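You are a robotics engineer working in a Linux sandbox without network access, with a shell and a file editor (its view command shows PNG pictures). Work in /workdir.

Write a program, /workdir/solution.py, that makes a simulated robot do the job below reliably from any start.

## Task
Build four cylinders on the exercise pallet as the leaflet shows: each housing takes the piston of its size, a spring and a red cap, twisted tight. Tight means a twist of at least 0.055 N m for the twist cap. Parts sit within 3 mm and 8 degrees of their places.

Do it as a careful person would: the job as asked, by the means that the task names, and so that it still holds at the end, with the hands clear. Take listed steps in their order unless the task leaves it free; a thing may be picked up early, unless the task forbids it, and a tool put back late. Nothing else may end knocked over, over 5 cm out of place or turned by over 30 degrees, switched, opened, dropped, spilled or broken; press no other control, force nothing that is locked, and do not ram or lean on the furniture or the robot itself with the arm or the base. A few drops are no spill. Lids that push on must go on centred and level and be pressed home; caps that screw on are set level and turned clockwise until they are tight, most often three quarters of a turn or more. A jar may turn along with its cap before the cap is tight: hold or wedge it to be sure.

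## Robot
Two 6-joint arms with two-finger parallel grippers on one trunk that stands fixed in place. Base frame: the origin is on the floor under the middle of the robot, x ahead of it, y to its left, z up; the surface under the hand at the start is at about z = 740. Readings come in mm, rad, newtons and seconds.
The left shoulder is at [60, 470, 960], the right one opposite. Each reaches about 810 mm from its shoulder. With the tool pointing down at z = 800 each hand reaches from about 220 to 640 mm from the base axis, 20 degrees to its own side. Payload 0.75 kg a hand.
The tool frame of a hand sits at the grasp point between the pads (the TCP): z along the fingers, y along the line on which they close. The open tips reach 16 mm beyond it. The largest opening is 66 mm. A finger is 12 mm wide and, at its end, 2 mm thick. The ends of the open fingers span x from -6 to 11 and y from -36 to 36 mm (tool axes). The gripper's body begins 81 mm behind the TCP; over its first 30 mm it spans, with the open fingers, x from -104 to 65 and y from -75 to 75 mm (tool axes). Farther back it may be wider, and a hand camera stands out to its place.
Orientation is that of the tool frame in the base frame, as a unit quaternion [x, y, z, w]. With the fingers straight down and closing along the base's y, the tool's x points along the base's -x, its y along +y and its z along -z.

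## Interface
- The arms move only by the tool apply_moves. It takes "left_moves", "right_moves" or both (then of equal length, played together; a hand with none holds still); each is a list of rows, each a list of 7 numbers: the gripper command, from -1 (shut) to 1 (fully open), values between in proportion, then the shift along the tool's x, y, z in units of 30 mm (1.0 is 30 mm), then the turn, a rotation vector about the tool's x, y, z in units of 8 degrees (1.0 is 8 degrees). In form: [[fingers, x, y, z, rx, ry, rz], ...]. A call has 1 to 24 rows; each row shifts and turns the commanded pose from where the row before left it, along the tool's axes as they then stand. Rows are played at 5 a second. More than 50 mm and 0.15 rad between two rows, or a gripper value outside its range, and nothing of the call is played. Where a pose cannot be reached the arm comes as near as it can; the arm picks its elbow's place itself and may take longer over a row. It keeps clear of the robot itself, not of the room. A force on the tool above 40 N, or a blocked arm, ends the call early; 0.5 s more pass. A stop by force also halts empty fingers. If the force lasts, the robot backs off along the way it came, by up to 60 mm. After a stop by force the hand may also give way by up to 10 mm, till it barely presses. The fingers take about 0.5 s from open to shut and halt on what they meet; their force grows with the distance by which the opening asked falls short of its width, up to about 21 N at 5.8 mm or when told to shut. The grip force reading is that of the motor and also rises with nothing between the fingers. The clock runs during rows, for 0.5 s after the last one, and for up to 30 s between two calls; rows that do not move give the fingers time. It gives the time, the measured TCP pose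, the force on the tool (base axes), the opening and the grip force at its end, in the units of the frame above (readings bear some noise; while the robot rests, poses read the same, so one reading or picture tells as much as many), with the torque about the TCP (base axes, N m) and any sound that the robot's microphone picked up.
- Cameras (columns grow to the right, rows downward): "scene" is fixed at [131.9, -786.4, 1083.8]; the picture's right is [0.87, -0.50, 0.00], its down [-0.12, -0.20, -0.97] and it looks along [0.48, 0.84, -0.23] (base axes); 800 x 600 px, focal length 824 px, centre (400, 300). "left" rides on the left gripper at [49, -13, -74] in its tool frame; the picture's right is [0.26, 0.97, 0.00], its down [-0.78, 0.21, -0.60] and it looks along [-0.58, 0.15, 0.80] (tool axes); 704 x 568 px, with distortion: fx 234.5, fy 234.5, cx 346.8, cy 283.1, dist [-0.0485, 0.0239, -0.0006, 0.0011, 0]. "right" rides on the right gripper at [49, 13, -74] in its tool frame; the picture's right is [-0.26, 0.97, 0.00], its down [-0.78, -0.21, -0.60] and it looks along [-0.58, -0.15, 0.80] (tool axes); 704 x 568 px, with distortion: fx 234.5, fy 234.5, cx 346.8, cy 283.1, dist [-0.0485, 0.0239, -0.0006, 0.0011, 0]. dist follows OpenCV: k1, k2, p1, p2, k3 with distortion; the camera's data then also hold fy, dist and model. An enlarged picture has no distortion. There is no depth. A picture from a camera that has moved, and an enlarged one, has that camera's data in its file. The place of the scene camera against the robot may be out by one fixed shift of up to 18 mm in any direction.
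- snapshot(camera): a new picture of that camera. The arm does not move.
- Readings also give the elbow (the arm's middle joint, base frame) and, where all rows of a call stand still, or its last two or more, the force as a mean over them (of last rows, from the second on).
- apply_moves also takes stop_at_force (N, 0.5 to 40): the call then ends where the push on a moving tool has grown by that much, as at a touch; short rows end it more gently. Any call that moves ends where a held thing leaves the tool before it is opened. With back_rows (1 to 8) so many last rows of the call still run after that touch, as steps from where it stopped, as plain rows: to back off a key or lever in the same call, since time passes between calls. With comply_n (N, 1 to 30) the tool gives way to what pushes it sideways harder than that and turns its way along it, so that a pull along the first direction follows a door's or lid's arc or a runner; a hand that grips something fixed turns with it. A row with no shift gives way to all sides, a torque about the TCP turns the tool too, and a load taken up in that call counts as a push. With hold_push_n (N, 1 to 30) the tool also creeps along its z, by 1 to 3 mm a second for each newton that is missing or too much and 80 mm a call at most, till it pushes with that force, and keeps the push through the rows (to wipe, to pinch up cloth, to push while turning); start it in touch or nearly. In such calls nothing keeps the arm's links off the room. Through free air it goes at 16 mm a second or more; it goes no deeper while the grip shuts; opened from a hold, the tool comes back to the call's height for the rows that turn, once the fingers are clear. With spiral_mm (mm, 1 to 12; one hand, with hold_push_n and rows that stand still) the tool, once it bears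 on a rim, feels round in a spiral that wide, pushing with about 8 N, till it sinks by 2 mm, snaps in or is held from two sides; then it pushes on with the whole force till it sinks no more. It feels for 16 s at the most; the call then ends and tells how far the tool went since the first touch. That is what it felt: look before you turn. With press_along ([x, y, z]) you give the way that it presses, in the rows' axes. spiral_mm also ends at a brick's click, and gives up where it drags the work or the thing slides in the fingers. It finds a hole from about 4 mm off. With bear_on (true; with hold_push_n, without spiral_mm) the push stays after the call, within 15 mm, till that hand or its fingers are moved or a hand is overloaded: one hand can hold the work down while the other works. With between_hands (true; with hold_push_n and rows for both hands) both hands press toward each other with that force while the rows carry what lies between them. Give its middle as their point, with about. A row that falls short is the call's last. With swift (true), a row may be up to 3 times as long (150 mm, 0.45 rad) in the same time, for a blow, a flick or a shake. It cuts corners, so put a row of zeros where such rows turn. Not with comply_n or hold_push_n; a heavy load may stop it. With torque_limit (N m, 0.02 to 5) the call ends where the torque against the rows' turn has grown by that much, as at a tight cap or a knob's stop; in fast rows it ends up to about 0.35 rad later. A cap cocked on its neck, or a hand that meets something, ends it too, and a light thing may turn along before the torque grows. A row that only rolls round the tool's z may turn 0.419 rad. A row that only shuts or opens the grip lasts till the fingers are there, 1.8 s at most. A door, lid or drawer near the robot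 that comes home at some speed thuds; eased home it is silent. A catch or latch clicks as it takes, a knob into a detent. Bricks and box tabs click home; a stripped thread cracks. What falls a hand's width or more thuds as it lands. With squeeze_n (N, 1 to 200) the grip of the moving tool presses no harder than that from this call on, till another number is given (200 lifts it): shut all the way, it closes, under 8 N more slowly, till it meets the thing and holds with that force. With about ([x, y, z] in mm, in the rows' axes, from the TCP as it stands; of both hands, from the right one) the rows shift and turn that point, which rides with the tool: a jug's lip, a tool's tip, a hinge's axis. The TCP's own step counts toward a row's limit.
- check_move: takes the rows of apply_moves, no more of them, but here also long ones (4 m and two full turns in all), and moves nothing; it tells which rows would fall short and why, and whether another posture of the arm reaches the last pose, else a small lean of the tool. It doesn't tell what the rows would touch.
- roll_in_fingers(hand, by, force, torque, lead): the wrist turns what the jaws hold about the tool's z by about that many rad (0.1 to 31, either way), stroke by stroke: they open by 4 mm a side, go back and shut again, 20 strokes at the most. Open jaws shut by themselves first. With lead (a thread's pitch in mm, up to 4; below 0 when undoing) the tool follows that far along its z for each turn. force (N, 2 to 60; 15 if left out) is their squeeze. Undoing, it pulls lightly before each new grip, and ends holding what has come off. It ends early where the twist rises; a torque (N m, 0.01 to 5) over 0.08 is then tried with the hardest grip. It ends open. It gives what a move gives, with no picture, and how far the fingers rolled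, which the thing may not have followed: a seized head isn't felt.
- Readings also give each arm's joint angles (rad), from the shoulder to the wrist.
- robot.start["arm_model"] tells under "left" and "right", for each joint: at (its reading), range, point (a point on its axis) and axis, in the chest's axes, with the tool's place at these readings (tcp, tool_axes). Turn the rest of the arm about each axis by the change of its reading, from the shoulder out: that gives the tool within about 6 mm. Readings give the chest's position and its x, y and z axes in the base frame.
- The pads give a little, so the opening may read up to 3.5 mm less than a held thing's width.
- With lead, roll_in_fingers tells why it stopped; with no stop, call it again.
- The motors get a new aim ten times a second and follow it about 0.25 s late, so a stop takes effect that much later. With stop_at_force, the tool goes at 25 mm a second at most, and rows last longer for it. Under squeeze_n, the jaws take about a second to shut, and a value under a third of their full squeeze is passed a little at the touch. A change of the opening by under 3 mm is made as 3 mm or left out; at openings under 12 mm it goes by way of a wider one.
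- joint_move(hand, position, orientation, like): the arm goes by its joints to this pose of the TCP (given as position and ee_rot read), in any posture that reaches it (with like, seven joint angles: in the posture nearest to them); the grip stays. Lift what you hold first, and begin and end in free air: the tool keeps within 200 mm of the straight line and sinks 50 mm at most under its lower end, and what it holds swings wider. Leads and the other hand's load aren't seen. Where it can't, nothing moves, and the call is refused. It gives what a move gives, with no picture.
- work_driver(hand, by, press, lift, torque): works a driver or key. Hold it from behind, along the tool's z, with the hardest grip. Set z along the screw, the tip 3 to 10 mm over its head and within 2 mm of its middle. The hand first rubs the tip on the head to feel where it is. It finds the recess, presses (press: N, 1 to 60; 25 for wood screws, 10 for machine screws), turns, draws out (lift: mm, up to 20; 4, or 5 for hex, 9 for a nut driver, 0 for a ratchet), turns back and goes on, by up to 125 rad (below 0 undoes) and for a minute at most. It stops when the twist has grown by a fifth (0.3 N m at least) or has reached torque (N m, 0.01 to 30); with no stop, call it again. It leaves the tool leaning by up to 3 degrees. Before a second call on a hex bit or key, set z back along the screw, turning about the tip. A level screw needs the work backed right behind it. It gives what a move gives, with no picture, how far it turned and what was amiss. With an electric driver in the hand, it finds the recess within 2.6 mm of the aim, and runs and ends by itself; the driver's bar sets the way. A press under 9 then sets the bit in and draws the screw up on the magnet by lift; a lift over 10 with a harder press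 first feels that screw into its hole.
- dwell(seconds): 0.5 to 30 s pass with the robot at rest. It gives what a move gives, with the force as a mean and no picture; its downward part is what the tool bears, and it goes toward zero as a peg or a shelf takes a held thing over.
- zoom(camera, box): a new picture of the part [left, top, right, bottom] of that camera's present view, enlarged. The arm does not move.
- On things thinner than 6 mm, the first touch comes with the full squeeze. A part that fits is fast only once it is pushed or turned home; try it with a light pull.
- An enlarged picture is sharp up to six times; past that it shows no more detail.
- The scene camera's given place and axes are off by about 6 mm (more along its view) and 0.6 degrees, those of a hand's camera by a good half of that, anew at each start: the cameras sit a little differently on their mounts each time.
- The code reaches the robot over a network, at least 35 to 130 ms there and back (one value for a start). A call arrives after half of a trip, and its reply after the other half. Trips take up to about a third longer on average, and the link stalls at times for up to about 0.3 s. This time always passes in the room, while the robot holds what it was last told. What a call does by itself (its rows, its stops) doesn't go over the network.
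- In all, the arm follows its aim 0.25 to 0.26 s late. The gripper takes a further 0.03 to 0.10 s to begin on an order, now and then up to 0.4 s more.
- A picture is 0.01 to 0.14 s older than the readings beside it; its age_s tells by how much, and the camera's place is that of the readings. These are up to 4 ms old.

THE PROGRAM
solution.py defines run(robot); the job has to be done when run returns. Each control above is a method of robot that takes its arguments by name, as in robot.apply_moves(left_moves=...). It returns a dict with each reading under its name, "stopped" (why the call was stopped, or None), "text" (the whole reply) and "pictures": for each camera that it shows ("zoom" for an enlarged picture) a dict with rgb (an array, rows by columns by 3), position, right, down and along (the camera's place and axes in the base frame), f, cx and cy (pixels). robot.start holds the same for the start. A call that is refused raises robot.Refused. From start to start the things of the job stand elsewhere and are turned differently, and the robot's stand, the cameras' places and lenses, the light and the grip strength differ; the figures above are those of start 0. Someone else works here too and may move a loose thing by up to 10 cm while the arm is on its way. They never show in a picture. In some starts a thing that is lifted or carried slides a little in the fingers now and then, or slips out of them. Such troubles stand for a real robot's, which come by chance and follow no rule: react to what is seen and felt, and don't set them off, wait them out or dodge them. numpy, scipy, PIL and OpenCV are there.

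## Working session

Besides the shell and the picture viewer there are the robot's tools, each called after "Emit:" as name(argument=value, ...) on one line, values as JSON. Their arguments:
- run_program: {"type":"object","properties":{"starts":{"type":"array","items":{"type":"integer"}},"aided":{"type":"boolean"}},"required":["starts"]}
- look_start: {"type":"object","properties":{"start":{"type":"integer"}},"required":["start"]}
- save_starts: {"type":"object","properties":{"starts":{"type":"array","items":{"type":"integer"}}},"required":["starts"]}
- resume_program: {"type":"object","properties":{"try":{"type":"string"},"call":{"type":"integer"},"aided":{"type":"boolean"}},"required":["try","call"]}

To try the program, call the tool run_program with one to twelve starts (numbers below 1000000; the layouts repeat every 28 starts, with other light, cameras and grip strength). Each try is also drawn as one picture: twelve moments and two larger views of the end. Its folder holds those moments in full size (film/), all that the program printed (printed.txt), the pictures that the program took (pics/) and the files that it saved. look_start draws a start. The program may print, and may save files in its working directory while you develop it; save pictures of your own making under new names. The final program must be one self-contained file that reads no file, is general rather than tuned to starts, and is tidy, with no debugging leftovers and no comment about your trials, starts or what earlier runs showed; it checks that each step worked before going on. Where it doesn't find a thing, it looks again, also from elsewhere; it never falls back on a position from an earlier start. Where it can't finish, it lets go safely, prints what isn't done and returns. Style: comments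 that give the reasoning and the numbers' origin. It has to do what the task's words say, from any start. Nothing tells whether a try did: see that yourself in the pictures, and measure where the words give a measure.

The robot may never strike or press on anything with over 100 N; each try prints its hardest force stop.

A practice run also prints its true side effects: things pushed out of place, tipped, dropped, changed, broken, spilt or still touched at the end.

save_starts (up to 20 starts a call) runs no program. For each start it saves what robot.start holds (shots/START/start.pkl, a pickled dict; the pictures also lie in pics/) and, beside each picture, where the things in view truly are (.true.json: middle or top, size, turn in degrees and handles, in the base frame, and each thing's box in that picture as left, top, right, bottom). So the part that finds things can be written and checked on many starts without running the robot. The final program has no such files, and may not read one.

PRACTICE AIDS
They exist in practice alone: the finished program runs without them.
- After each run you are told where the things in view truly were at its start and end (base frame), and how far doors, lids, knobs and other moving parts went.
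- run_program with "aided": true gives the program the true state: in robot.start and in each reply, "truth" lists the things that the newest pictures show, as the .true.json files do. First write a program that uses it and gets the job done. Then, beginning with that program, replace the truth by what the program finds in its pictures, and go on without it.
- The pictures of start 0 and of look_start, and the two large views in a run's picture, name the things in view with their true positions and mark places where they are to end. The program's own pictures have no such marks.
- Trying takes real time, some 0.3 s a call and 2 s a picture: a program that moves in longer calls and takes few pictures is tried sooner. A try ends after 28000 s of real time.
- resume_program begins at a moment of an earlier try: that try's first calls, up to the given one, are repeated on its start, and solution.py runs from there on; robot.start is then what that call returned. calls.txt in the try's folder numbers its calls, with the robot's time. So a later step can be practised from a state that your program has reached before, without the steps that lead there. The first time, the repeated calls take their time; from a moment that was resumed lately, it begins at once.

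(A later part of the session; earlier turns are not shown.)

View /workdir/v/last091.png

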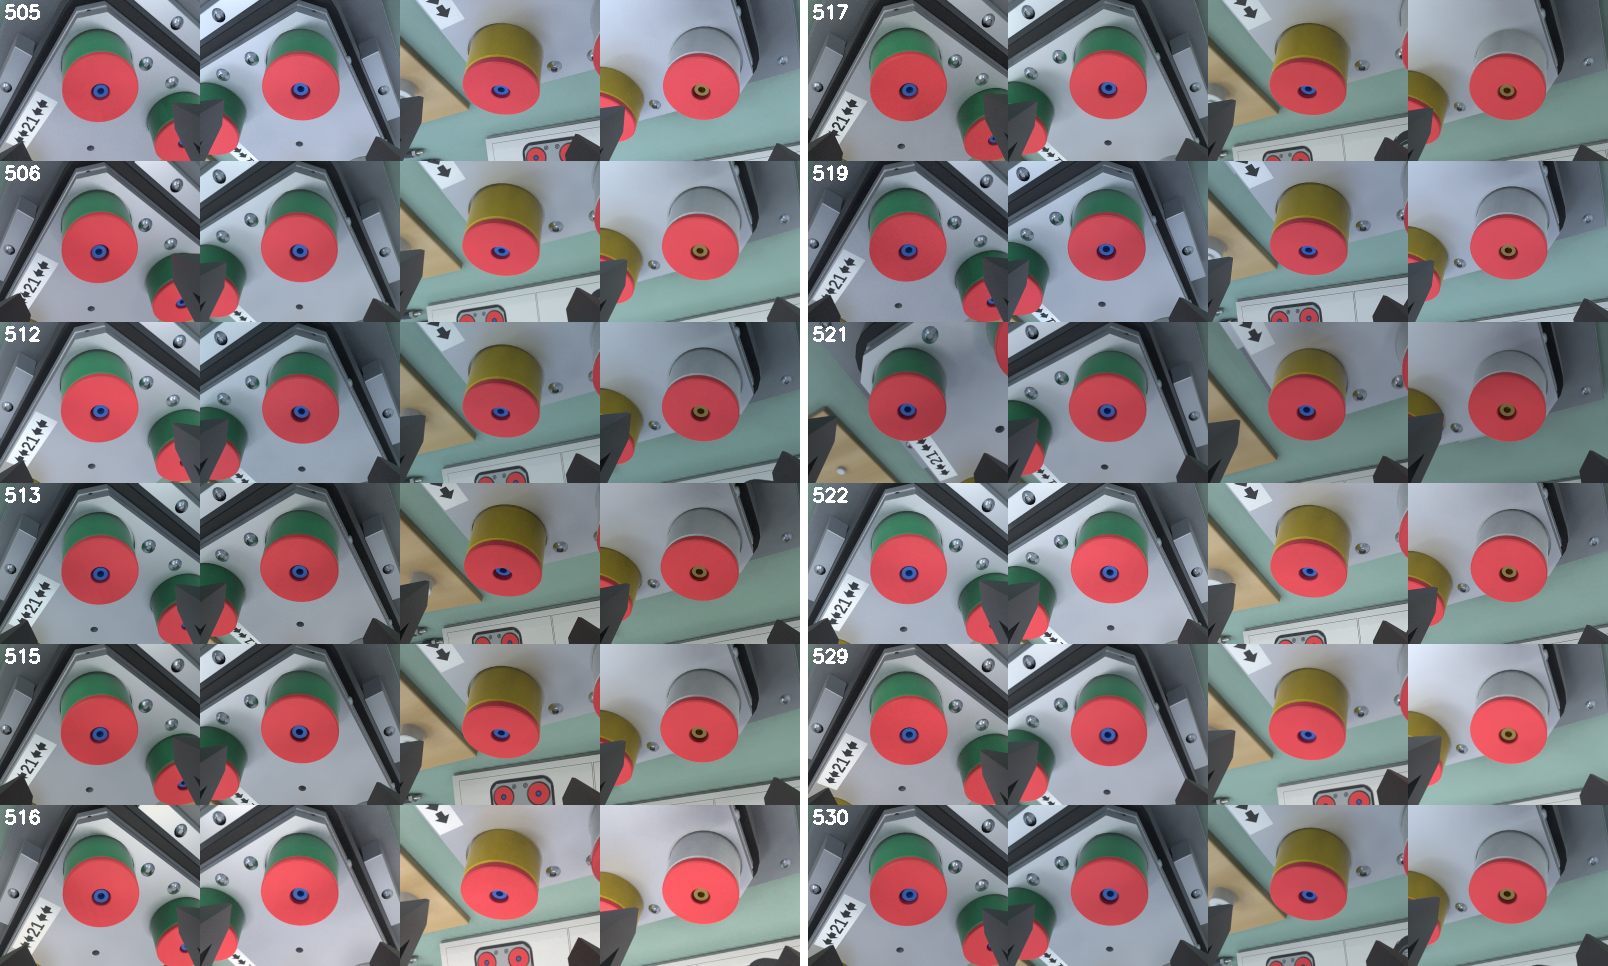

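View /workdir/runs/091_start512/film.png

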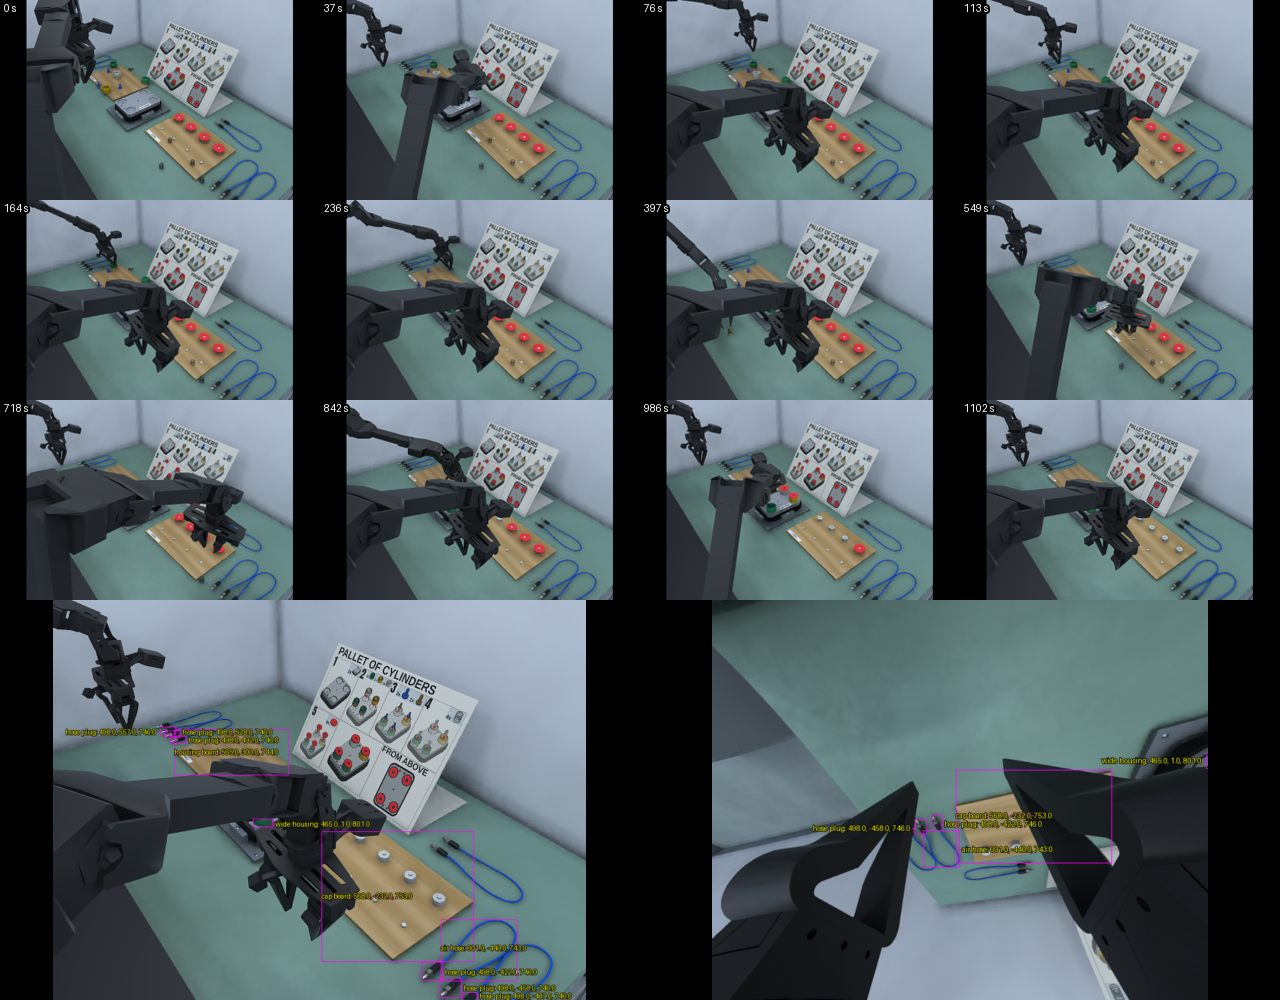

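Emit:
run_program(starts=[524,525,526,528,531,532,535,537,539,542,546,555])

```text
start 524: the program ran to its end; ended at 1113 s after 707 calls; force stops 0; side effects: none; picture: runs/092_start524/film.png
truly, at the start (base frame, mm): narrow housing middle [476.0, 233.0, 760.0], turned -29.0 degrees; narrow piston middle [538.0, 219.0, 760.0], turned -113.0 degrees; piston spring middle [493.0, -356.0, 756.0], turned 85.0 degrees; wide housing middle [629.0, 331.0, 760.0], turned -106.0 degrees; wide piston middle [602.0, 205.0, 760.0], turned 97.0 degrees; piston spring middle [559.0, -238.0, 756.0], turned 76.0 degrees; wide housing middle [519.0, 300.0, 760.0], turned 64.0 degrees; wide piston middle [509.0, 352.0, 760.0], turned 26.0 degrees; piston spring middle [518.0, -238.0, 756.0], turned 115.0 degrees; wide housing middle [601.0, 401.0, 760.0], turned -36.0 degrees; wide piston middle [475.0, 473.0, 747.0], turned 169.0 degrees; piston spring middle [409.0, -239.0, 748.0], turned -122.0 degrees; twist cap middle [623.0, -131.0, 762.0], turned -94.0 degrees; twist cap middle [618.0, -200.0, 762.0], turned -69.0 degrees; twist cap middle [614.0, -270.0, 762.0], turned -44.0 degrees; twist cap middle [609.0, -339.0, 762.0], turned -19.0 degrees
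truly, at the end (base frame, mm): narrow housing middle [576.0, 68.0, 801.0], turned 91.0 degrees; narrow piston middle [576.0, 68.0, 804.0], turned -94.0 degrees; wide housing middle [576.0, 1.0, 801.0], turned 162.0 degrees; piston spring middle [577.0, 0.0, 804.0], turned 67.0 degrees; wide housing middle [465.0, 70.0, 801.0], turned 43.0 degrees; wide piston middle [465.0, 70.0, 804.0], turned -14.0 degrees; wide housing middle [465.0, 1.0, 801.0], turned -77.0 degrees; wide piston middle [466.0, 2.0, 804.0], turned -113.0 degrees; twist cap middle [576.0, 1.0, 814.0], turned -111.0 degrees; twist cap middle [576.0, 68.0, 814.0], turned -85.0 degrees; twist cap middle [465.0, 70.0, 814.0], turned -87.0 degrees; twist cap middle [465.0, 1.0, 814.0], turned -37.0 degrees; hose plug middle [498.0, -422.0, 746.0], turned -90.0 degrees; hose plug middle [498.0, -458.0, 746.0], turned 90.0 degrees; hose plug middle [498.0, 492.0, 746.0], turned 90.0 degrees; hose plug middle [498.0, -487.0, 746.0], turned -90.0 degrees
The far left cylinder is built; its cap took 0.063 N m.
The far right cylinder is built; its cap took 0.153 N m.
The near left cylinder is built; its cap took 0.123 N m.
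The near right cylinder is built; its cap took 0.091 N m.

start 525: the program ran to its end; ended at 1037 s after 705 calls; force stops 0; side effects: none; picture: runs/092_start525/film.png
truly, at the start (base frame, mm): narrow housing middle [647.0, 351.0, 760.0], turned 175.0 degrees; narrow piston middle [477.0, 212.0, 760.0], turned 134.0 degrees; piston spring middle [561.0, -116.0, 756.0], turned -121.0 degrees; wide housing middle [473.0, 418.0, 760.0], turned -101.0 degrees; wide piston middle [592.0, 427.0, 760.0], turned -7.0 degrees; piston spring middle [685.0, -168.0, 747.0], turned -92.0 degrees; wide housing middle [650.0, 427.0, 760.0], turned 28.0 degrees; wide piston middle [489.0, 280.0, 760.0], turned 44.0 degrees; piston spring middle [525.0, -265.0, 756.0], turned -90.0 degrees; wide housing middle [669.0, 148.0, 757.0], turned 166.0 degrees; wide piston middle [548.0, 230.0, 760.0], turned -64.0 degrees; piston spring middle [413.0, -303.0, 748.0], turned 71.0 degrees; twist cap middle [610.0, -126.0, 762.0], turned -90.0 degrees; twist cap middle [610.0, -195.0, 762.0], turned -65.0 degrees; twist cap middle [610.0, -265.0, 762.0], turned -40.0 degrees; twist cap middle [610.0, -335.0, 762.0], turned -15.0 degrees
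truly, at the end (base frame, mm): narrow housing middle [576.0, 68.0, 801.0], turned 142.0 degrees; narrow piston middle [576.0, 68.0, 804.0], turned 66.0 degrees; wide housing middle [576.0, 1.0, 801.0], turned -26.0 degrees; wide piston middle [465.0, 0.0, 804.0], turned -71.0 degrees; wide housing middle [465.0, 0.0, 801.0], turned -30.0 degrees; wide housing middle [465.0, 67.0, 801.0], turned 170.0 degrees; twist cap middle [576.0, 68.0, 814.0], turned -126.0 degrees; twist cap middle [576.0, 1.0, 814.0], turned -161.0 degrees; twist cap middle [465.0, 67.0, 814.0], turned -77.0 degrees; twist cap middle [465.0, 0.0, 814.0], turned -37.0 degrees; hose plug middle [498.0, -422.0, 746.0], turned -90.0 degrees; hose plug middle [498.0, -458.0, 746.0], turned 90.0 degrees; hose plug middle [498.0, -487.0, 746.0], turned -90.0 degrees; housing board middle [565.0, 300.0, 744.0], turned -90.0 degrees; hose plug middle [498.0, 492.0, 746.0], turned 90.0 degrees; hose plug middle [498.0, -523.0, 746.0], turned 90.0 degrees
The far left cylinder is built; its cap took 0.156 N m.
The far right cylinder is built; its cap took 0.076 N m.
The near left cylinder is built; its cap took 0.069 N m.
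The near right cylinder is built; its cap took 0.121 N m.

start 526: the program ran to its end; ended at 1179 s after 767 calls; force stops 0; side effects: none; picture: runs/092_start526/film.png
truly, at the start (base frame, mm): narrow housing middle [543.0, 267.0, 760.0], turned -53.0 degrees; narrow piston middle [662.0, 263.0, 760.0], turned 38.0 degrees; piston spring middle [520.0, -157.0, 756.0], turned 7.0 degrees; wide housing middle [481.0, 198.0, 760.0], turned 168.0 degrees; wide piston middle [696.0, 191.0, 747.0], turned -104.0 degrees; piston spring middle [551.0, -303.0, 756.0], turned 2.0 degrees; wide housing middle [580.0, 387.0, 760.0], turned 136.0 degrees; wide piston middle [625.0, 260.0, 760.0], turned 22.0 degrees; piston spring middle [511.0, -276.0, 756.0], turned 132.0 degrees; wide housing middle [469.0, 377.0, 760.0], turned 53.0 degrees; wide piston middle [484.0, 326.0, 760.0], turned 90.0 degrees; piston spring middle [403.0, -237.0, 748.0], turned -34.0 degrees; twist cap middle [613.0, -126.0, 762.0], turned -88.0 degrees; twist cap middle [616.0, -196.0, 762.0], turned -63.0 degrees; twist cap middle [619.0, -266.0, 762.0], turned -38.0 degrees; twist cap middle [622.0, -335.0, 762.0], turned -13.0 degrees
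truly, at the end (base frame, mm): narrow housing middle [577.0, 68.0, 801.0], turned -102.0 degrees; narrow piston middle [577.0, 68.0, 804.0], turned 6.0 degrees; piston spring middle [576.0, 69.0, 804.0], turned 47.0 degrees; wide housing middle [576.0, 1.0, 801.0], turned -105.0 degrees; wide piston middle [465.0, 2.0, 804.0], turned 166.0 degrees; piston spring middle [465.0, 70.0, 804.0], turned 31.0 degrees; wide housing middle [465.0, 1.0, 801.0], turned 96.0 degrees; wide piston middle [466.0, 70.0, 804.0], turned -36.0 degrees; piston spring middle [576.0, 1.0, 804.0], turned 104.0 degrees; wide housing middle [465.0, 70.0, 801.0], turned 1.0 degrees; twist cap middle [577.0, 68.0, 814.0], turned -86.0 degrees; twist cap middle [576.0, 1.0, 814.0], turned -73.0 degrees; twist cap middle [465.0, 70.0, 814.0], turned -52.0 degrees; twist cap middle [465.0, 1.0, 814.0], turned -30.0 degrees; hose plug middle [498.0, -422.0, 746.0], turned -90.0 degrees; hose plug middle [498.0, -458.0, 746.0], turned 90.0 degrees
The far left cylinder is built; its cap took 0.065 N m.
The far right cylinder is built; its cap took 0.117 N m.
The near left cylinder is built; its cap took 0.080 N m.
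The near right cylinder is built; its cap took 0.113 N m.

start 528: the program ran to its end; ended at 974 s after 667 calls; force stops 0; side effects: none; picture: runs/092_start528/film.png
truly, at the start (base frame, mm): narrow housing middle [660.0, 329.0, 760.0], turned -78.0 degrees; narrow piston middle [673.0, 159.0, 752.0], turned -110.0 degrees; piston spring middle [486.0, -155.0, 756.0], turned -53.0 degrees; wide housing middle [471.0, 448.0, 758.0], turned 98.0 degrees; wide piston middle [550.0, 271.0, 760.0], turned 82.0 degrees; piston spring middle [540.0, -152.0, 756.0], turned -46.0 degrees; wide housing middle [454.0, 325.0, 758.0], turned 128.0 degrees; wide piston middle [663.0, 421.0, 760.0], turned 104.0 degrees; piston spring middle [521.0, -234.0, 756.0], turned 147.0 degrees; wide housing middle [580.0, 431.0, 760.0], turned -102.0 degrees; wide piston middle [580.0, 195.0, 760.0], turned -14.0 degrees; piston spring middle [491.0, -298.0, 756.0], turned -110.0 degrees; twist cap middle [604.0, -129.0, 762.0], turned -88.0 degrees; twist cap middle [607.0, -199.0, 762.0], turned -63.0 degrees; twist cap middle [610.0, -268.0, 762.0], turned -38.0 degrees; twist cap middle [612.0, -338.0, 762.0], turned -13.0 degrees
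truly, at the end (base frame, mm): narrow housing middle [577.0, 68.0, 801.0], turned -108.0 degrees; narrow piston middle [577.0, 68.0, 804.0], turned -125.0 degrees; wide housing middle [576.0, 1.0, 801.0], turned -43.0 degrees; wide piston middle [465.0, 70.0, 804.0], turned 62.0 degrees; wide housing middle [465.0, 69.0, 801.0], turned -116.0 degrees; wide piston middle [465.0, 1.0, 804.0], turned 57.0 degrees; wide housing middle [465.0, 1.0, 801.0], turned -146.0 degrees; twist cap middle [577.0, 68.0, 814.0], turned -55.0 degrees; twist cap middle [576.0, 1.0, 814.0], turned -73.0 degrees; twist cap middle [465.0, 69.0, 814.0], turned -83.0 degrees; twist cap middle [465.0, 1.0, 814.0], turned -35.0 degrees; hose plug middle [498.0, -422.0, 746.0], turned -90.0 degrees; hose plug middle [498.0, -458.0, 746.0], turned 90.0 degrees; hose plug middle [498.0, 492.0, 746.0], turned 90.0 degrees; housing board middle [565.0, 300.0, 744.0], turned -90.0 degrees; cap board middle [566.0, -234.0, 753.0], turned -88.0 degrees
The far left cylinder is built; its cap took 0.117 N m.
The far right cylinder is built; its cap took 0.081 N m.
The near left cylinder is built; its cap took 0.128 N m.
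The near right cylinder is built; its cap took 0.134 N m.

start 531: the program ran to its end; ended at 1176 s after 790 calls; force stops 0; side effects: none; picture: runs/092_start531/film.png
truly, at the start (base frame, mm): narrow housing middle [455.0, 193.0, 758.0], turned 67.0 degrees; narrow piston middle [596.0, 406.0, 760.0], turned -110.0 degrees; piston spring middle [464.0, -390.0, 747.0], turned 167.0 degrees; wide housing middle [610.0, 195.0, 760.0], turned -50.0 degrees; wide piston middle [496.0, 396.0, 760.0], turned 24.0 degrees; piston spring middle [554.0, -228.0, 756.0], turned -144.0 degrees; wide housing middle [461.0, 308.0, 760.0], turned -131.0 degrees; wide piston middle [559.0, 380.0, 760.0], turned -71.0 degrees; piston spring middle [481.0, -265.0, 756.0], turned 4.0 degrees; wide housing middle [540.0, 254.0, 760.0], turned -109.0 degrees; wide piston middle [453.0, 418.0, 755.0], turned 95.0 degrees; piston spring middle [397.0, -304.0, 748.0], turned -169.0 degrees; twist cap middle [626.0, -138.0, 762.0], turned -94.0 degrees; twist cap middle [622.0, -208.0, 762.0], turned -69.0 degrees; twist cap middle [617.0, -277.0, 762.0], turned -44.0 degrees; twist cap middle [613.0, -347.0, 762.0], turned -19.0 degrees
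truly, at the end (base frame, mm): narrow housing middle [576.0, 68.0, 801.0], turned 171.0 degrees; narrow piston middle [576.0, 68.0, 804.0], turned -120.0 degrees; wide housing middle [576.0, 0.0, 801.0], turned -99.0 degrees; wide housing middle [466.0, 1.0, 801.0], turned -31.0 degrees; wide piston middle [466.0, 1.0, 804.0], turned -97.0 degrees; wide housing middle [465.0, 68.0, 801.0], turned -135.0 degrees; twist cap middle [576.0, 68.0, 814.0], turned -93.0 degrees; twist cap middle [576.0, 0.0, 814.0], turned -93.0 degrees; twist cap middle [465.0, 68.0, 814.0], turned -61.0 degrees; twist cap middle [466.0, 1.0, 814.0], turned -22.0 degrees; hose plug middle [498.0, -422.0, 746.0], turned -90.0 degrees; hose plug middle [498.0, -458.0, 746.0], turned 90.0 degrees; hose plug middle [498.0, 492.0, 746.0], turned 90.0 degrees; hose plug middle [498.0, -487.0, 746.0], turned -90.0 degrees; housing board middle [565.0, 300.0, 744.0], turned -90.0 degrees; hose plug middle [498.0, -523.0, 746.0], turned 90.0 degrees
The far left cylinder is built; its cap took 0.066 N m.
The far right cylinder is built; its cap took 0.103 N m.
The near left cylinder is built; its cap took 0.170 N m.
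The near right cylinder is built; its cap took 0.096 N m.

start 532: the program ran to its end; ended at 1071 s after 698 calls; force stops 0; side effects: none; picture: runs/092_start532/film.png
truly, at the start (base frame, mm): narrow housing middle [678.0, 380.0, 757.0], turned -113.0 degrees; narrow piston middle [486.0, 362.0, 760.0], turned -126.0 degrees; piston spring middle [691.0, -351.0, 747.0], turned -92.0 degrees; wide housing middle [556.0, 338.0, 760.0], turned -47.0 degrees; wide piston middle [480.0, 419.0, 760.0], turned 178.0 degrees; piston spring middle [562.0, -361.0, 756.0], turned 169.0 degrees; wide housing middle [634.0, 450.0, 758.0], turned -96.0 degrees; wide piston middle [469.0, 323.0, 760.0], turned 77.0 degrees; piston spring middle [407.0, -256.0, 748.0], turned -173.0 degrees; wide housing middle [525.0, 189.0, 760.0], turned -11.0 degrees; wide piston middle [656.0, 317.0, 760.0], turned -78.0 degrees; piston spring middle [513.0, -224.0, 756.0], turned 100.0 degrees; twist cap middle [611.0, -140.0, 762.0], turned -89.0 degrees; twist cap middle [611.0, -210.0, 762.0], turned -64.0 degrees; twist cap middle [612.0, -279.0, 762.0], turned -39.0 degrees; twist cap middle [613.0, -349.0, 762.0], turned -14.0 degrees
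truly, at the end (base frame, mm): narrow housing middle [577.0, 68.0, 801.0], turned -162.0 degrees; narrow piston middle [577.0, 68.0, 804.0], turned -18.0 degrees; wide housing middle [576.0, 1.0, 801.0], turned -142.0 degrees; wide housing middle [465.0, 1.0, 801.0], turned 155.0 degrees; wide housing middle [465.0, 70.0, 801.0], turned -37.0 degrees; wide piston middle [465.0, 1.0, 804.0], turned -135.0 degrees; twist cap middle [577.0, 68.0, 814.0], turned -67.0 degrees; twist cap middle [576.0, 1.0, 814.0], turned -47.0 degrees; twist cap middle [465.0, 70.0, 814.0], turned -40.0 degrees; twist cap middle [465.0, 1.0, 814.0], turned -25.0 degrees; hose plug middle [498.0, -422.0, 746.0], turned -90.0 degrees; hose plug middle [498.0, -458.0, 746.0], turned 90.0 degrees; hose plug middle [498.0, 492.0, 746.0], turned 90.0 degrees; housing board middle [565.0, 300.0, 744.0], turned -90.0 degrees; cap board middle [569.0, -244.0, 753.0], turned -89.0 degrees; hose plug middle [498.0, 528.0, 746.0], turned -90.0 degrees
The far left cylinder is built; its cap took 0.161 N m.
The far right cylinder is built; its cap took 0.146 N m.
The near left cylinder is built; its cap took 0.139 N m.
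The near right cylinder is built; its cap took 0.201 N m.

start 535: the program ran to its end; ended at 1168 s after 731 calls; force stops 0; side effects: none; picture: runs/092_start535/film.png
truly, at the start (base frame, mm): narrow housing middle [456.0, 254.0, 758.0], turned 127.0 degrees; narrow piston middle [639.0, 257.0, 760.0], turned -16.0 degrees; piston spring middle [673.0, -90.0, 748.0], turned 0.0 degrees; wide housing middle [601.0, 170.0, 760.0], turned -77.0 degrees; wide piston middle [438.0, 315.0, 747.0], turned 39.0 degrees; piston spring middle [558.0, -171.0, 756.0], turned -122.0 degrees; wide housing middle [483.0, 424.0, 760.0], turned -31.0 degrees; wide piston middle [587.0, 469.0, 748.0], turned -35.0 degrees; piston spring middle [427.0, -280.0, 748.0], turned -157.0 degrees; wide housing middle [604.0, 324.0, 760.0], turned 118.0 degrees; wide piston middle [566.0, 253.0, 760.0], turned -173.0 degrees; piston spring middle [472.0, -233.0, 756.0], turned -53.0 degrees; twist cap middle [610.0, -126.0, 762.0], turned -90.0 degrees; twist cap middle [610.0, -195.0, 762.0], turned -65.0 degrees; twist cap middle [610.0, -265.0, 762.0], turned -40.0 degrees; twist cap middle [610.0, -334.0, 762.0], turned -15.0 degrees
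truly, at the end (base frame, mm): narrow housing middle [576.0, 68.0, 801.0], turned -115.0 degrees; narrow piston middle [576.0, 68.0, 804.0], turned -46.0 degrees; wide housing middle [576.0, 1.0, 801.0], turned -123.0 degrees; wide piston middle [577.0, 1.0, 804.0], turned 56.0 degrees; piston spring middle [577.0, 67.0, 804.0], turned -84.0 degrees; wide housing middle [465.0, 1.0, 801.0], turned -115.0 degrees; wide piston middle [465.0, 1.0, 804.0], turned 151.0 degrees; wide housing middle [465.0, 69.0, 801.0], turned 84.0 degrees; wide piston middle [466.0, 69.0, 804.0], turned 163.0 degrees; twist cap middle [576.0, 68.0, 814.0], turned -123.0 degrees; twist cap middle [576.0, 1.0, 814.0], turned -134.0 degrees; twist cap middle [465.0, 69.0, 814.0], turned -37.0 degrees; twist cap middle [465.0, 1.0, 814.0], turned -28.0 degrees; hose plug middle [498.0, -422.0, 746.0], turned -90.0 degrees; hose plug middle [498.0, -458.0, 746.0], turned 90.0 degrees; hose plug middle [498.0, -487.0, 746.0], turned -90.0 degrees
The far left cylinder is built; its cap took 0.090 N m.
The far right cylinder is built; its cap took 0.090 N m.
The near left cylinder is built; its cap took 0.106 N m.
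The near right cylinder is built; its cap took 0.152 N m.

start 537: the program ran to its end; ended at 1106 s after 685 calls; force stops 0; side effects: none; picture: runs/092_start537/film.png
truly, at the start (base frame, mm): narrow housing middle [472.0, 412.0, 760.0], turned -54.0 degrees; narrow piston middle [663.0, 258.0, 760.0], turned -127.0 degrees; piston spring middle [483.0, -118.0, 756.0], turned -39.0 degrees; wide housing middle [555.0, 312.0, 760.0], turned -9.0 degrees; wide piston middle [506.0, 475.0, 760.0], turned 77.0 degrees; piston spring middle [559.0, -175.0, 756.0], turned 170.0 degrees; wide housing middle [638.0, 211.0, 760.0], turned 100.0 degrees; wide piston middle [508.0, 241.0, 760.0], turned -144.0 degrees; piston spring middle [479.0, -279.0, 756.0], turned 90.0 degrees; wide housing middle [472.0, 323.0, 760.0], turned -27.0 degrees; wide piston middle [548.0, 519.0, 747.0], turned 0.0 degrees; piston spring middle [519.0, -173.0, 756.0], turned 70.0 degrees; twist cap middle [614.0, -79.0, 762.0], turned -94.0 degrees; twist cap middle [610.0, -148.0, 762.0], turned -69.0 degrees; twist cap middle [605.0, -218.0, 762.0], turned -44.0 degrees; twist cap middle [601.0, -287.0, 762.0], turned -19.0 degrees
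truly, at the end (base frame, mm): narrow housing middle [576.0, 118.0, 801.0], turned -129.0 degrees; narrow piston middle [576.0, 118.0, 804.0], turned -151.0 degrees; wide housing middle [576.0, 50.0, 801.0], turned -71.0 degrees; wide piston middle [465.0, 118.0, 804.0], turned 16.0 degrees; wide housing middle [465.0, 51.0, 801.0], turned 62.0 degrees; wide piston middle [576.0, 50.0, 804.0], turned 118.0 degrees; wide housing middle [465.0, 118.0, 801.0], turned -70.0 degrees; wide piston middle [466.0, 51.0, 804.0], turned -40.0 degrees; twist cap middle [576.0, 118.0, 814.0], turned -123.0 degrees; twist cap middle [576.0, 50.0, 814.0], turned -61.0 degrees; twist cap middle [465.0, 51.0, 814.0], turned -29.0 degrees; hose plug middle [498.0, -372.0, 746.0], turned -90.0 degrees; hose plug middle [498.0, -408.0, 746.0], turned 90.0 degrees; housing board middle [565.0, 350.0, 744.0], turned -90.0 degrees; hose plug middle [498.0, 542.0, 746.0], turned 90.0 degrees; cap board middle [563.0, -180.0, 753.0], turned -93.0 degrees
The far left cylinder is built; its cap took 0.202 N m.
The far right cylinder is built; its cap took 0.132 N m.
The near left cylinder is built; its cap took 0.130 N m.
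The near right cylinder is built; its cap took 0.127 N m.

start 539: the program ran to its end; ended at 1142 s after 738 calls; force stops 0; side effects: none; picture: runs/092_start539/film.png
truly, at the start (base frame, mm): narrow housing middle [466.0, 450.0, 758.0], turned 1.0 degrees; narrow piston middle [691.0, 281.0, 746.0], turned 90.0 degrees; piston spring middle [565.0, -287.0, 756.0], turned 83.0 degrees; wide housing middle [637.0, 196.0, 760.0], turned 174.0 degrees; wide piston middle [602.0, 262.0, 760.0], turned -33.0 degrees; piston spring middle [495.0, -167.0, 756.0], turned -9.0 degrees; wide housing middle [619.0, 349.0, 760.0], turned -70.0 degrees; wide piston middle [435.0, 383.0, 747.0], turned -94.0 degrees; piston spring middle [518.0, -255.0, 756.0], turned 90.0 degrees; wide housing middle [457.0, 201.0, 759.0], turned 91.0 degrees; wide piston middle [476.0, 264.0, 760.0], turned 27.0 degrees; piston spring middle [465.0, -315.0, 747.0], turned -105.0 degrees; twist cap middle [624.0, -135.0, 762.0], turned -89.0 degrees; twist cap middle [625.0, -205.0, 762.0], turned -64.0 degrees; twist cap middle [626.0, -274.0, 762.0], turned -39.0 degrees; twist cap middle [628.0, -344.0, 762.0], turned -14.0 degrees
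truly, at the end (base frame, mm): narrow housing middle [576.0, 67.0, 801.0], turned -133.0 degrees; narrow piston middle [576.0, 68.0, 804.0], turned -39.0 degrees; wide housing middle [576.0, 1.0, 801.0], turned 126.0 degrees; wide piston middle [465.0, 67.0, 804.0], turned -59.0 degrees; wide housing middle [465.0, 0.0, 801.0], turned -128.0 degrees; wide piston middle [466.0, 1.0, 804.0], turned 146.0 degrees; wide housing middle [464.0, 68.0, 801.0], turned -139.0 degrees; wide piston middle [576.0, 1.0, 804.0], turned 128.0 degrees; twist cap middle [576.0, 1.0, 814.0], turned -140.0 degrees; twist cap middle [576.0, 67.0, 814.0], turned -75.0 degrees; twist cap middle [464.0, 68.0, 814.0], turned -30.0 degrees; twist cap middle [465.0, 0.0, 814.0], turned -39.0 degrees; hose plug middle [498.0, -422.0, 746.0], turned -90.0 degrees; hose plug middle [498.0, -458.0, 746.0], turned 90.0 degrees; hose plug middle [498.0, -487.0, 746.0], turned -90.0 degrees; housing board middle [565.0, 300.0, 744.0], turned -90.0 degrees
The far left cylinder is built; its cap took 0.091 N m.
The far right cylinder is built; its cap took 0.079 N m.
The near left cylinder is built; its cap took 0.125 N m.
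The near right cylinder is built; its cap took 0.097 N m.

start 542: the program ran to its end; ended at 943 s after 649 calls; force stops 0; side effects: none; picture: runs/092_start542/film.png
truly, at the start (base frame, mm): narrow housing middle [665.0, 344.0, 758.0], turned -164.0 degrees; narrow piston middle [465.0, 447.0, 752.0], turned 110.0 degrees; piston spring middle [486.0, -193.0, 756.0], turned 89.0 degrees; wide housing middle [460.0, 190.0, 760.0], turned -4.0 degrees; wide piston middle [502.0, 430.0, 760.0], turned -147.0 degrees; piston spring middle [662.0, -102.0, 756.0], turned 60.0 degrees; wide housing middle [567.0, 420.0, 760.0], turned 88.0 degrees; wide piston middle [471.0, 324.0, 760.0], turned -98.0 degrees; piston spring middle [427.0, -337.0, 748.0], turned -57.0 degrees; wide housing middle [596.0, 217.0, 760.0], turned 26.0 degrees; wide piston middle [531.0, 224.0, 760.0], turned 98.0 degrees; piston spring middle [439.0, -257.0, 748.0], turned -12.0 degrees; twist cap middle [612.0, -135.0, 762.0], turned -90.0 degrees; twist cap middle [613.0, -204.0, 762.0], turned -65.0 degrees; twist cap middle [613.0, -274.0, 762.0], turned -40.0 degrees; twist cap middle [613.0, -343.0, 762.0], turned -15.0 degrees
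truly, at the end (base frame, mm): narrow housing middle [577.0, 68.0, 801.0], turned 149.0 degrees; narrow piston middle [577.0, 68.0, 804.0], turned -153.0 degrees; wide housing middle [576.0, 1.0, 801.0], turned 99.0 degrees; wide piston middle [465.0, 2.0, 804.0], turned 131.0 degrees; wide housing middle [465.0, 2.0, 801.0], turned 30.0 degrees; wide housing middle [465.0, 70.0, 801.0], turned -11.0 degrees; twist cap middle [577.0, 68.0, 814.0], turned -124.0 degrees; twist cap middle [576.0, 1.0, 814.0], turned -72.0 degrees; twist cap middle [465.0, 70.0, 814.0], turned -38.0 degrees; twist cap middle [465.0, 2.0, 814.0], turned -32.0 degrees; hose plug middle [498.0, -422.0, 746.0], turned -90.0 degrees; hose plug middle [498.0, -458.0, 746.0], turned 90.0 degrees; housing board middle [555.0, 295.0, 744.0], turned -90.0 degrees; hose plug middle [498.0, -487.0, 746.0], turned -90.0 degrees; hose plug middle [498.0, 492.0, 746.0], turned 90.0 degrees; cap board middle [569.0, -237.0, 753.0], turned -90.0 degrees
The far left cylinder is built; its cap took 0.141 N m.
The far right cylinder is built; its cap took 0.108 N m.
The near left cylinder is built; its cap took 0.075 N m.
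The near right cylinder is built; its cap took 0.126 N m.

start 546: the program ran to its end; ended at 1105 s after 717 calls; force stops 0; side effects: none; picture: runs/092_start546/film.png
truly, at the start (base frame, mm): narrow housing middle [454.0, 283.0, 758.0], turned -128.0 degrees; narrow piston middle [479.0, 352.0, 760.0], turned -155.0 degrees; piston spring middle [536.0, -167.0, 756.0], turned 127.0 degrees; wide housing middle [481.0, 410.0, 760.0], turned -139.0 degrees; wide piston middle [699.0, 332.0, 747.0], turned -109.0 degrees; piston spring middle [656.0, -375.0, 756.0], turned 88.0 degrees; wide housing middle [558.0, 407.0, 760.0], turned -28.0 degrees; wide piston middle [611.0, 212.0, 760.0], turned -62.0 degrees; piston spring middle [492.0, -227.0, 756.0], turned 18.0 degrees; wide housing middle [606.0, 307.0, 760.0], turned 104.0 degrees; wide piston middle [641.0, 422.0, 760.0], turned -168.0 degrees; piston spring middle [462.0, -308.0, 756.0], turned -162.0 degrees; twist cap middle [606.0, -144.0, 762.0], turned -90.0 degrees; twist cap middle [606.0, -213.0, 762.0], turned -65.0 degrees; twist cap middle [606.0, -283.0, 762.0], turned -40.0 degrees; twist cap middle [606.0, -352.0, 762.0], turned -15.0 degrees
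truly, at the end (base frame, mm): narrow housing middle [576.0, 68.0, 801.0], turned 177.0 degrees; narrow piston middle [576.0, 69.0, 804.0], turned -45.0 degrees; wide housing middle [576.0, 1.0, 801.0], turned -51.0 degrees; wide housing middle [465.0, 2.0, 801.0], turned -74.0 degrees; wide housing middle [465.0, 70.0, 801.0], turned 82.0 degrees; wide piston middle [465.0, 3.0, 804.0], turned 146.0 degrees; twist cap middle [576.0, 68.0, 814.0], turned -90.0 degrees; twist cap middle [576.0, 1.0, 814.0], turned -59.0 degrees; twist cap middle [465.0, 70.0, 814.0], turned -40.0 degrees; twist cap middle [465.0, 2.0, 814.0], turned -39.0 degrees; hose plug middle [498.0, -422.0, 746.0], turned -90.0 degrees; hose plug middle [498.0, -458.0, 746.0], turned 90.0 degrees; hose plug middle [498.0, 492.0, 746.0], turned 90.0 degrees; housing board middle [567.0, 309.0, 744.0], turned -92.0 degrees; cap board middle [563.0, -247.0, 753.0], turned -90.0 degrees; hose plug middle [498.0, 528.0, 746.0], turned -90.0 degrees
The far left cylinder is built; its cap took 0.121 N m.
The far right cylinder is built; its cap took 0.073 N m.
The near left cylinder is built; its cap took 0.131 N m.
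The near right cylinder is built; its cap took 0.197 N m.

start 555: the program ran to its end; ended at 1237 s after 829 calls; force stops 0; side effects: none; picture: runs/092_start555/film.png
truly, at the start (base frame, mm): narrow housing middle [546.0, 386.0, 760.0], turned -140.0 degrees; narrow piston middle [649.0, 131.0, 746.0], turned -35.0 degrees; piston spring middle [531.0, -138.0, 756.0], turned 134.0 degrees; wide housing middle [615.0, 407.0, 760.0], turned -127.0 degrees; wide piston middle [676.0, 330.0, 755.0], turned -132.0 degrees; piston spring middle [539.0, -245.0, 756.0], turned 10.0 degrees; wide housing middle [454.0, 367.0, 758.0], turned -90.0 degrees; wide piston middle [517.0, 186.0, 760.0], turned -85.0 degrees; piston spring middle [395.0, -330.0, 748.0], turned 47.0 degrees; wide housing middle [455.0, 434.0, 758.0], turned 70.0 degrees; wide piston middle [489.0, 292.0, 760.0], turned -169.0 degrees; piston spring middle [481.0, -216.0, 756.0], turned 107.0 degrees; twist cap middle [610.0, -126.0, 762.0], turned -90.0 degrees; twist cap middle [610.0, -195.0, 762.0], turned -65.0 degrees; twist cap middle [610.0, -265.0, 762.0], turned -40.0 degrees; twist cap middle [610.0, -335.0, 762.0], turned -15.0 degrees
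truly, at the end (base frame, mm): narrow housing middle [577.0, 68.0, 801.0], turned 141.0 degrees; narrow piston middle [577.0, 68.0, 804.0], turned -126.0 degrees; wide housing middle [576.0, 1.0, 801.0], turned 108.0 degrees; wide piston middle [464.0, 2.0, 804.0], turned 168.0 degrees; wide housing middle [466.0, 70.0, 801.0], turned 15.0 degrees; wide housing middle [465.0, 3.0, 801.0], turned 126.0 degrees; twist cap middle [577.0, 68.0, 814.0], turned -129.0 degrees; twist cap middle [576.0, 1.0, 814.0], turned 165.0 degrees; twist cap middle [466.0, 70.0, 814.0], turned -92.0 degrees; twist cap middle [465.0, 3.0, 814.0], turned -39.0 degrees; hose plug middle [498.0, -422.0, 746.0], turned -90.0 degrees; hose plug middle [498.0, -458.0, 746.0], turned 90.0 degrees; hose plug middle [498.0, 492.0, 746.0], turned 90.0 degrees; housing board middle [565.0, 300.0, 744.0], turned -90.0 degrees; cap board middle [568.0, -232.0, 753.0], turned -90.0 degrees; hose plug middle [498.0, 528.0, 746.0], turned -90.0 degrees
The far left cylinder is built; its cap took 0.128 N m.
The far right cylinder is built; its cap took 0.073 N m.
The near left cylinder is built; its cap took 0.087 N m.
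The near right cylinder is built; its cap took 0.127 N m.
```

```bash
cd /workdir && python3 - <<'EOF'
import cv2,numpy as np,glob,os
rows=[]
for d in sorted(glob.glob('runs/092_start*')):
    fs=sorted(glob.glob(d+'/pics/*zoom.png'),key=lambda f:int(os.path.basename(f).split('_')[0]))[-4:]
    ims=[(255*(cv2.resize(cv2.imread(f),(200,161),interpolation=cv2.INTER_AREA)/255.)**.75).astype(np.uint8) for f in fs]
    r=np.hstack(ims); cv2.putText(r,d[-3:],(4,18),0,.6,(255,255,255),2); rows.append(r)
cv2.imwrite('v/last092.png',np.hstack([np.vstack(rows[:6]),np.full((161*6,8,3),255,np.uint8),np.vstack(rows[6:])]))
EOF
cmp solution.py runs/092_start555/solution.py && cmp solution.py runs/091_start505/solution.py && echo "solution.py is the tested file"
cat runs/09[12]_*/printed.txt | grep -o "took [0-9.]*" | awk '{print $2}' | sort -n | sed -n '1p;$p;$='; cat runs/09[12]_*/printed.txt | grep -c "Not \|Stopped"; grep -n "open(\|/workdir\|truth\|DEV" solution.py
```

```text
solution.py is the tested file
0.063
0.205
96
0
```

View /workdir/v/last092.png

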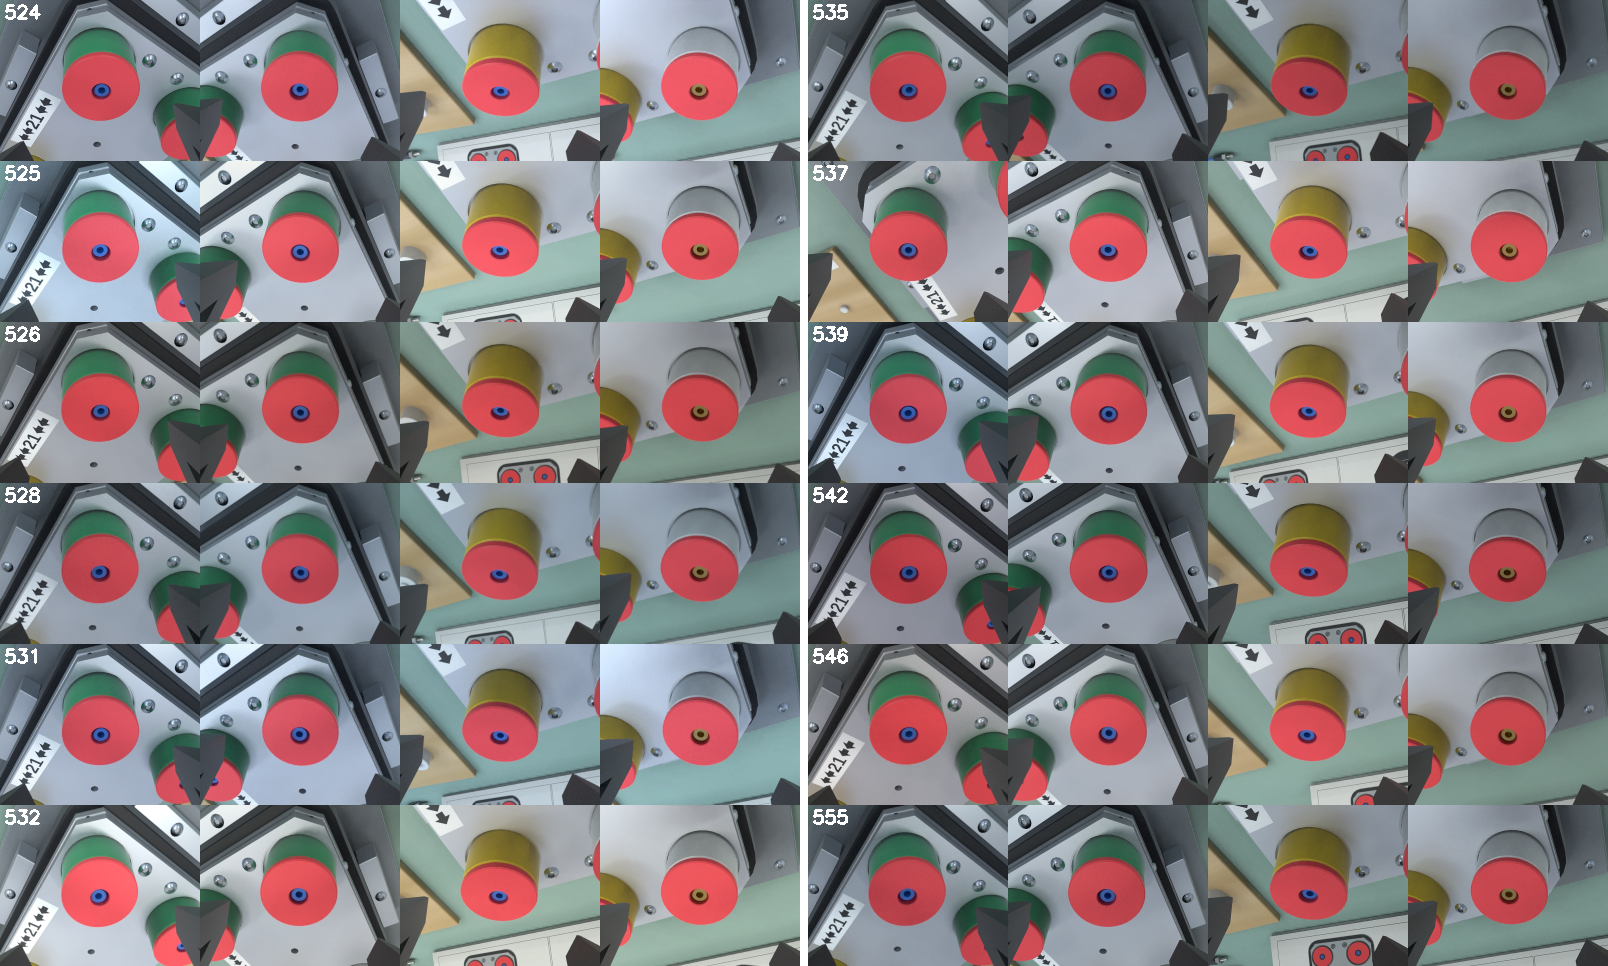

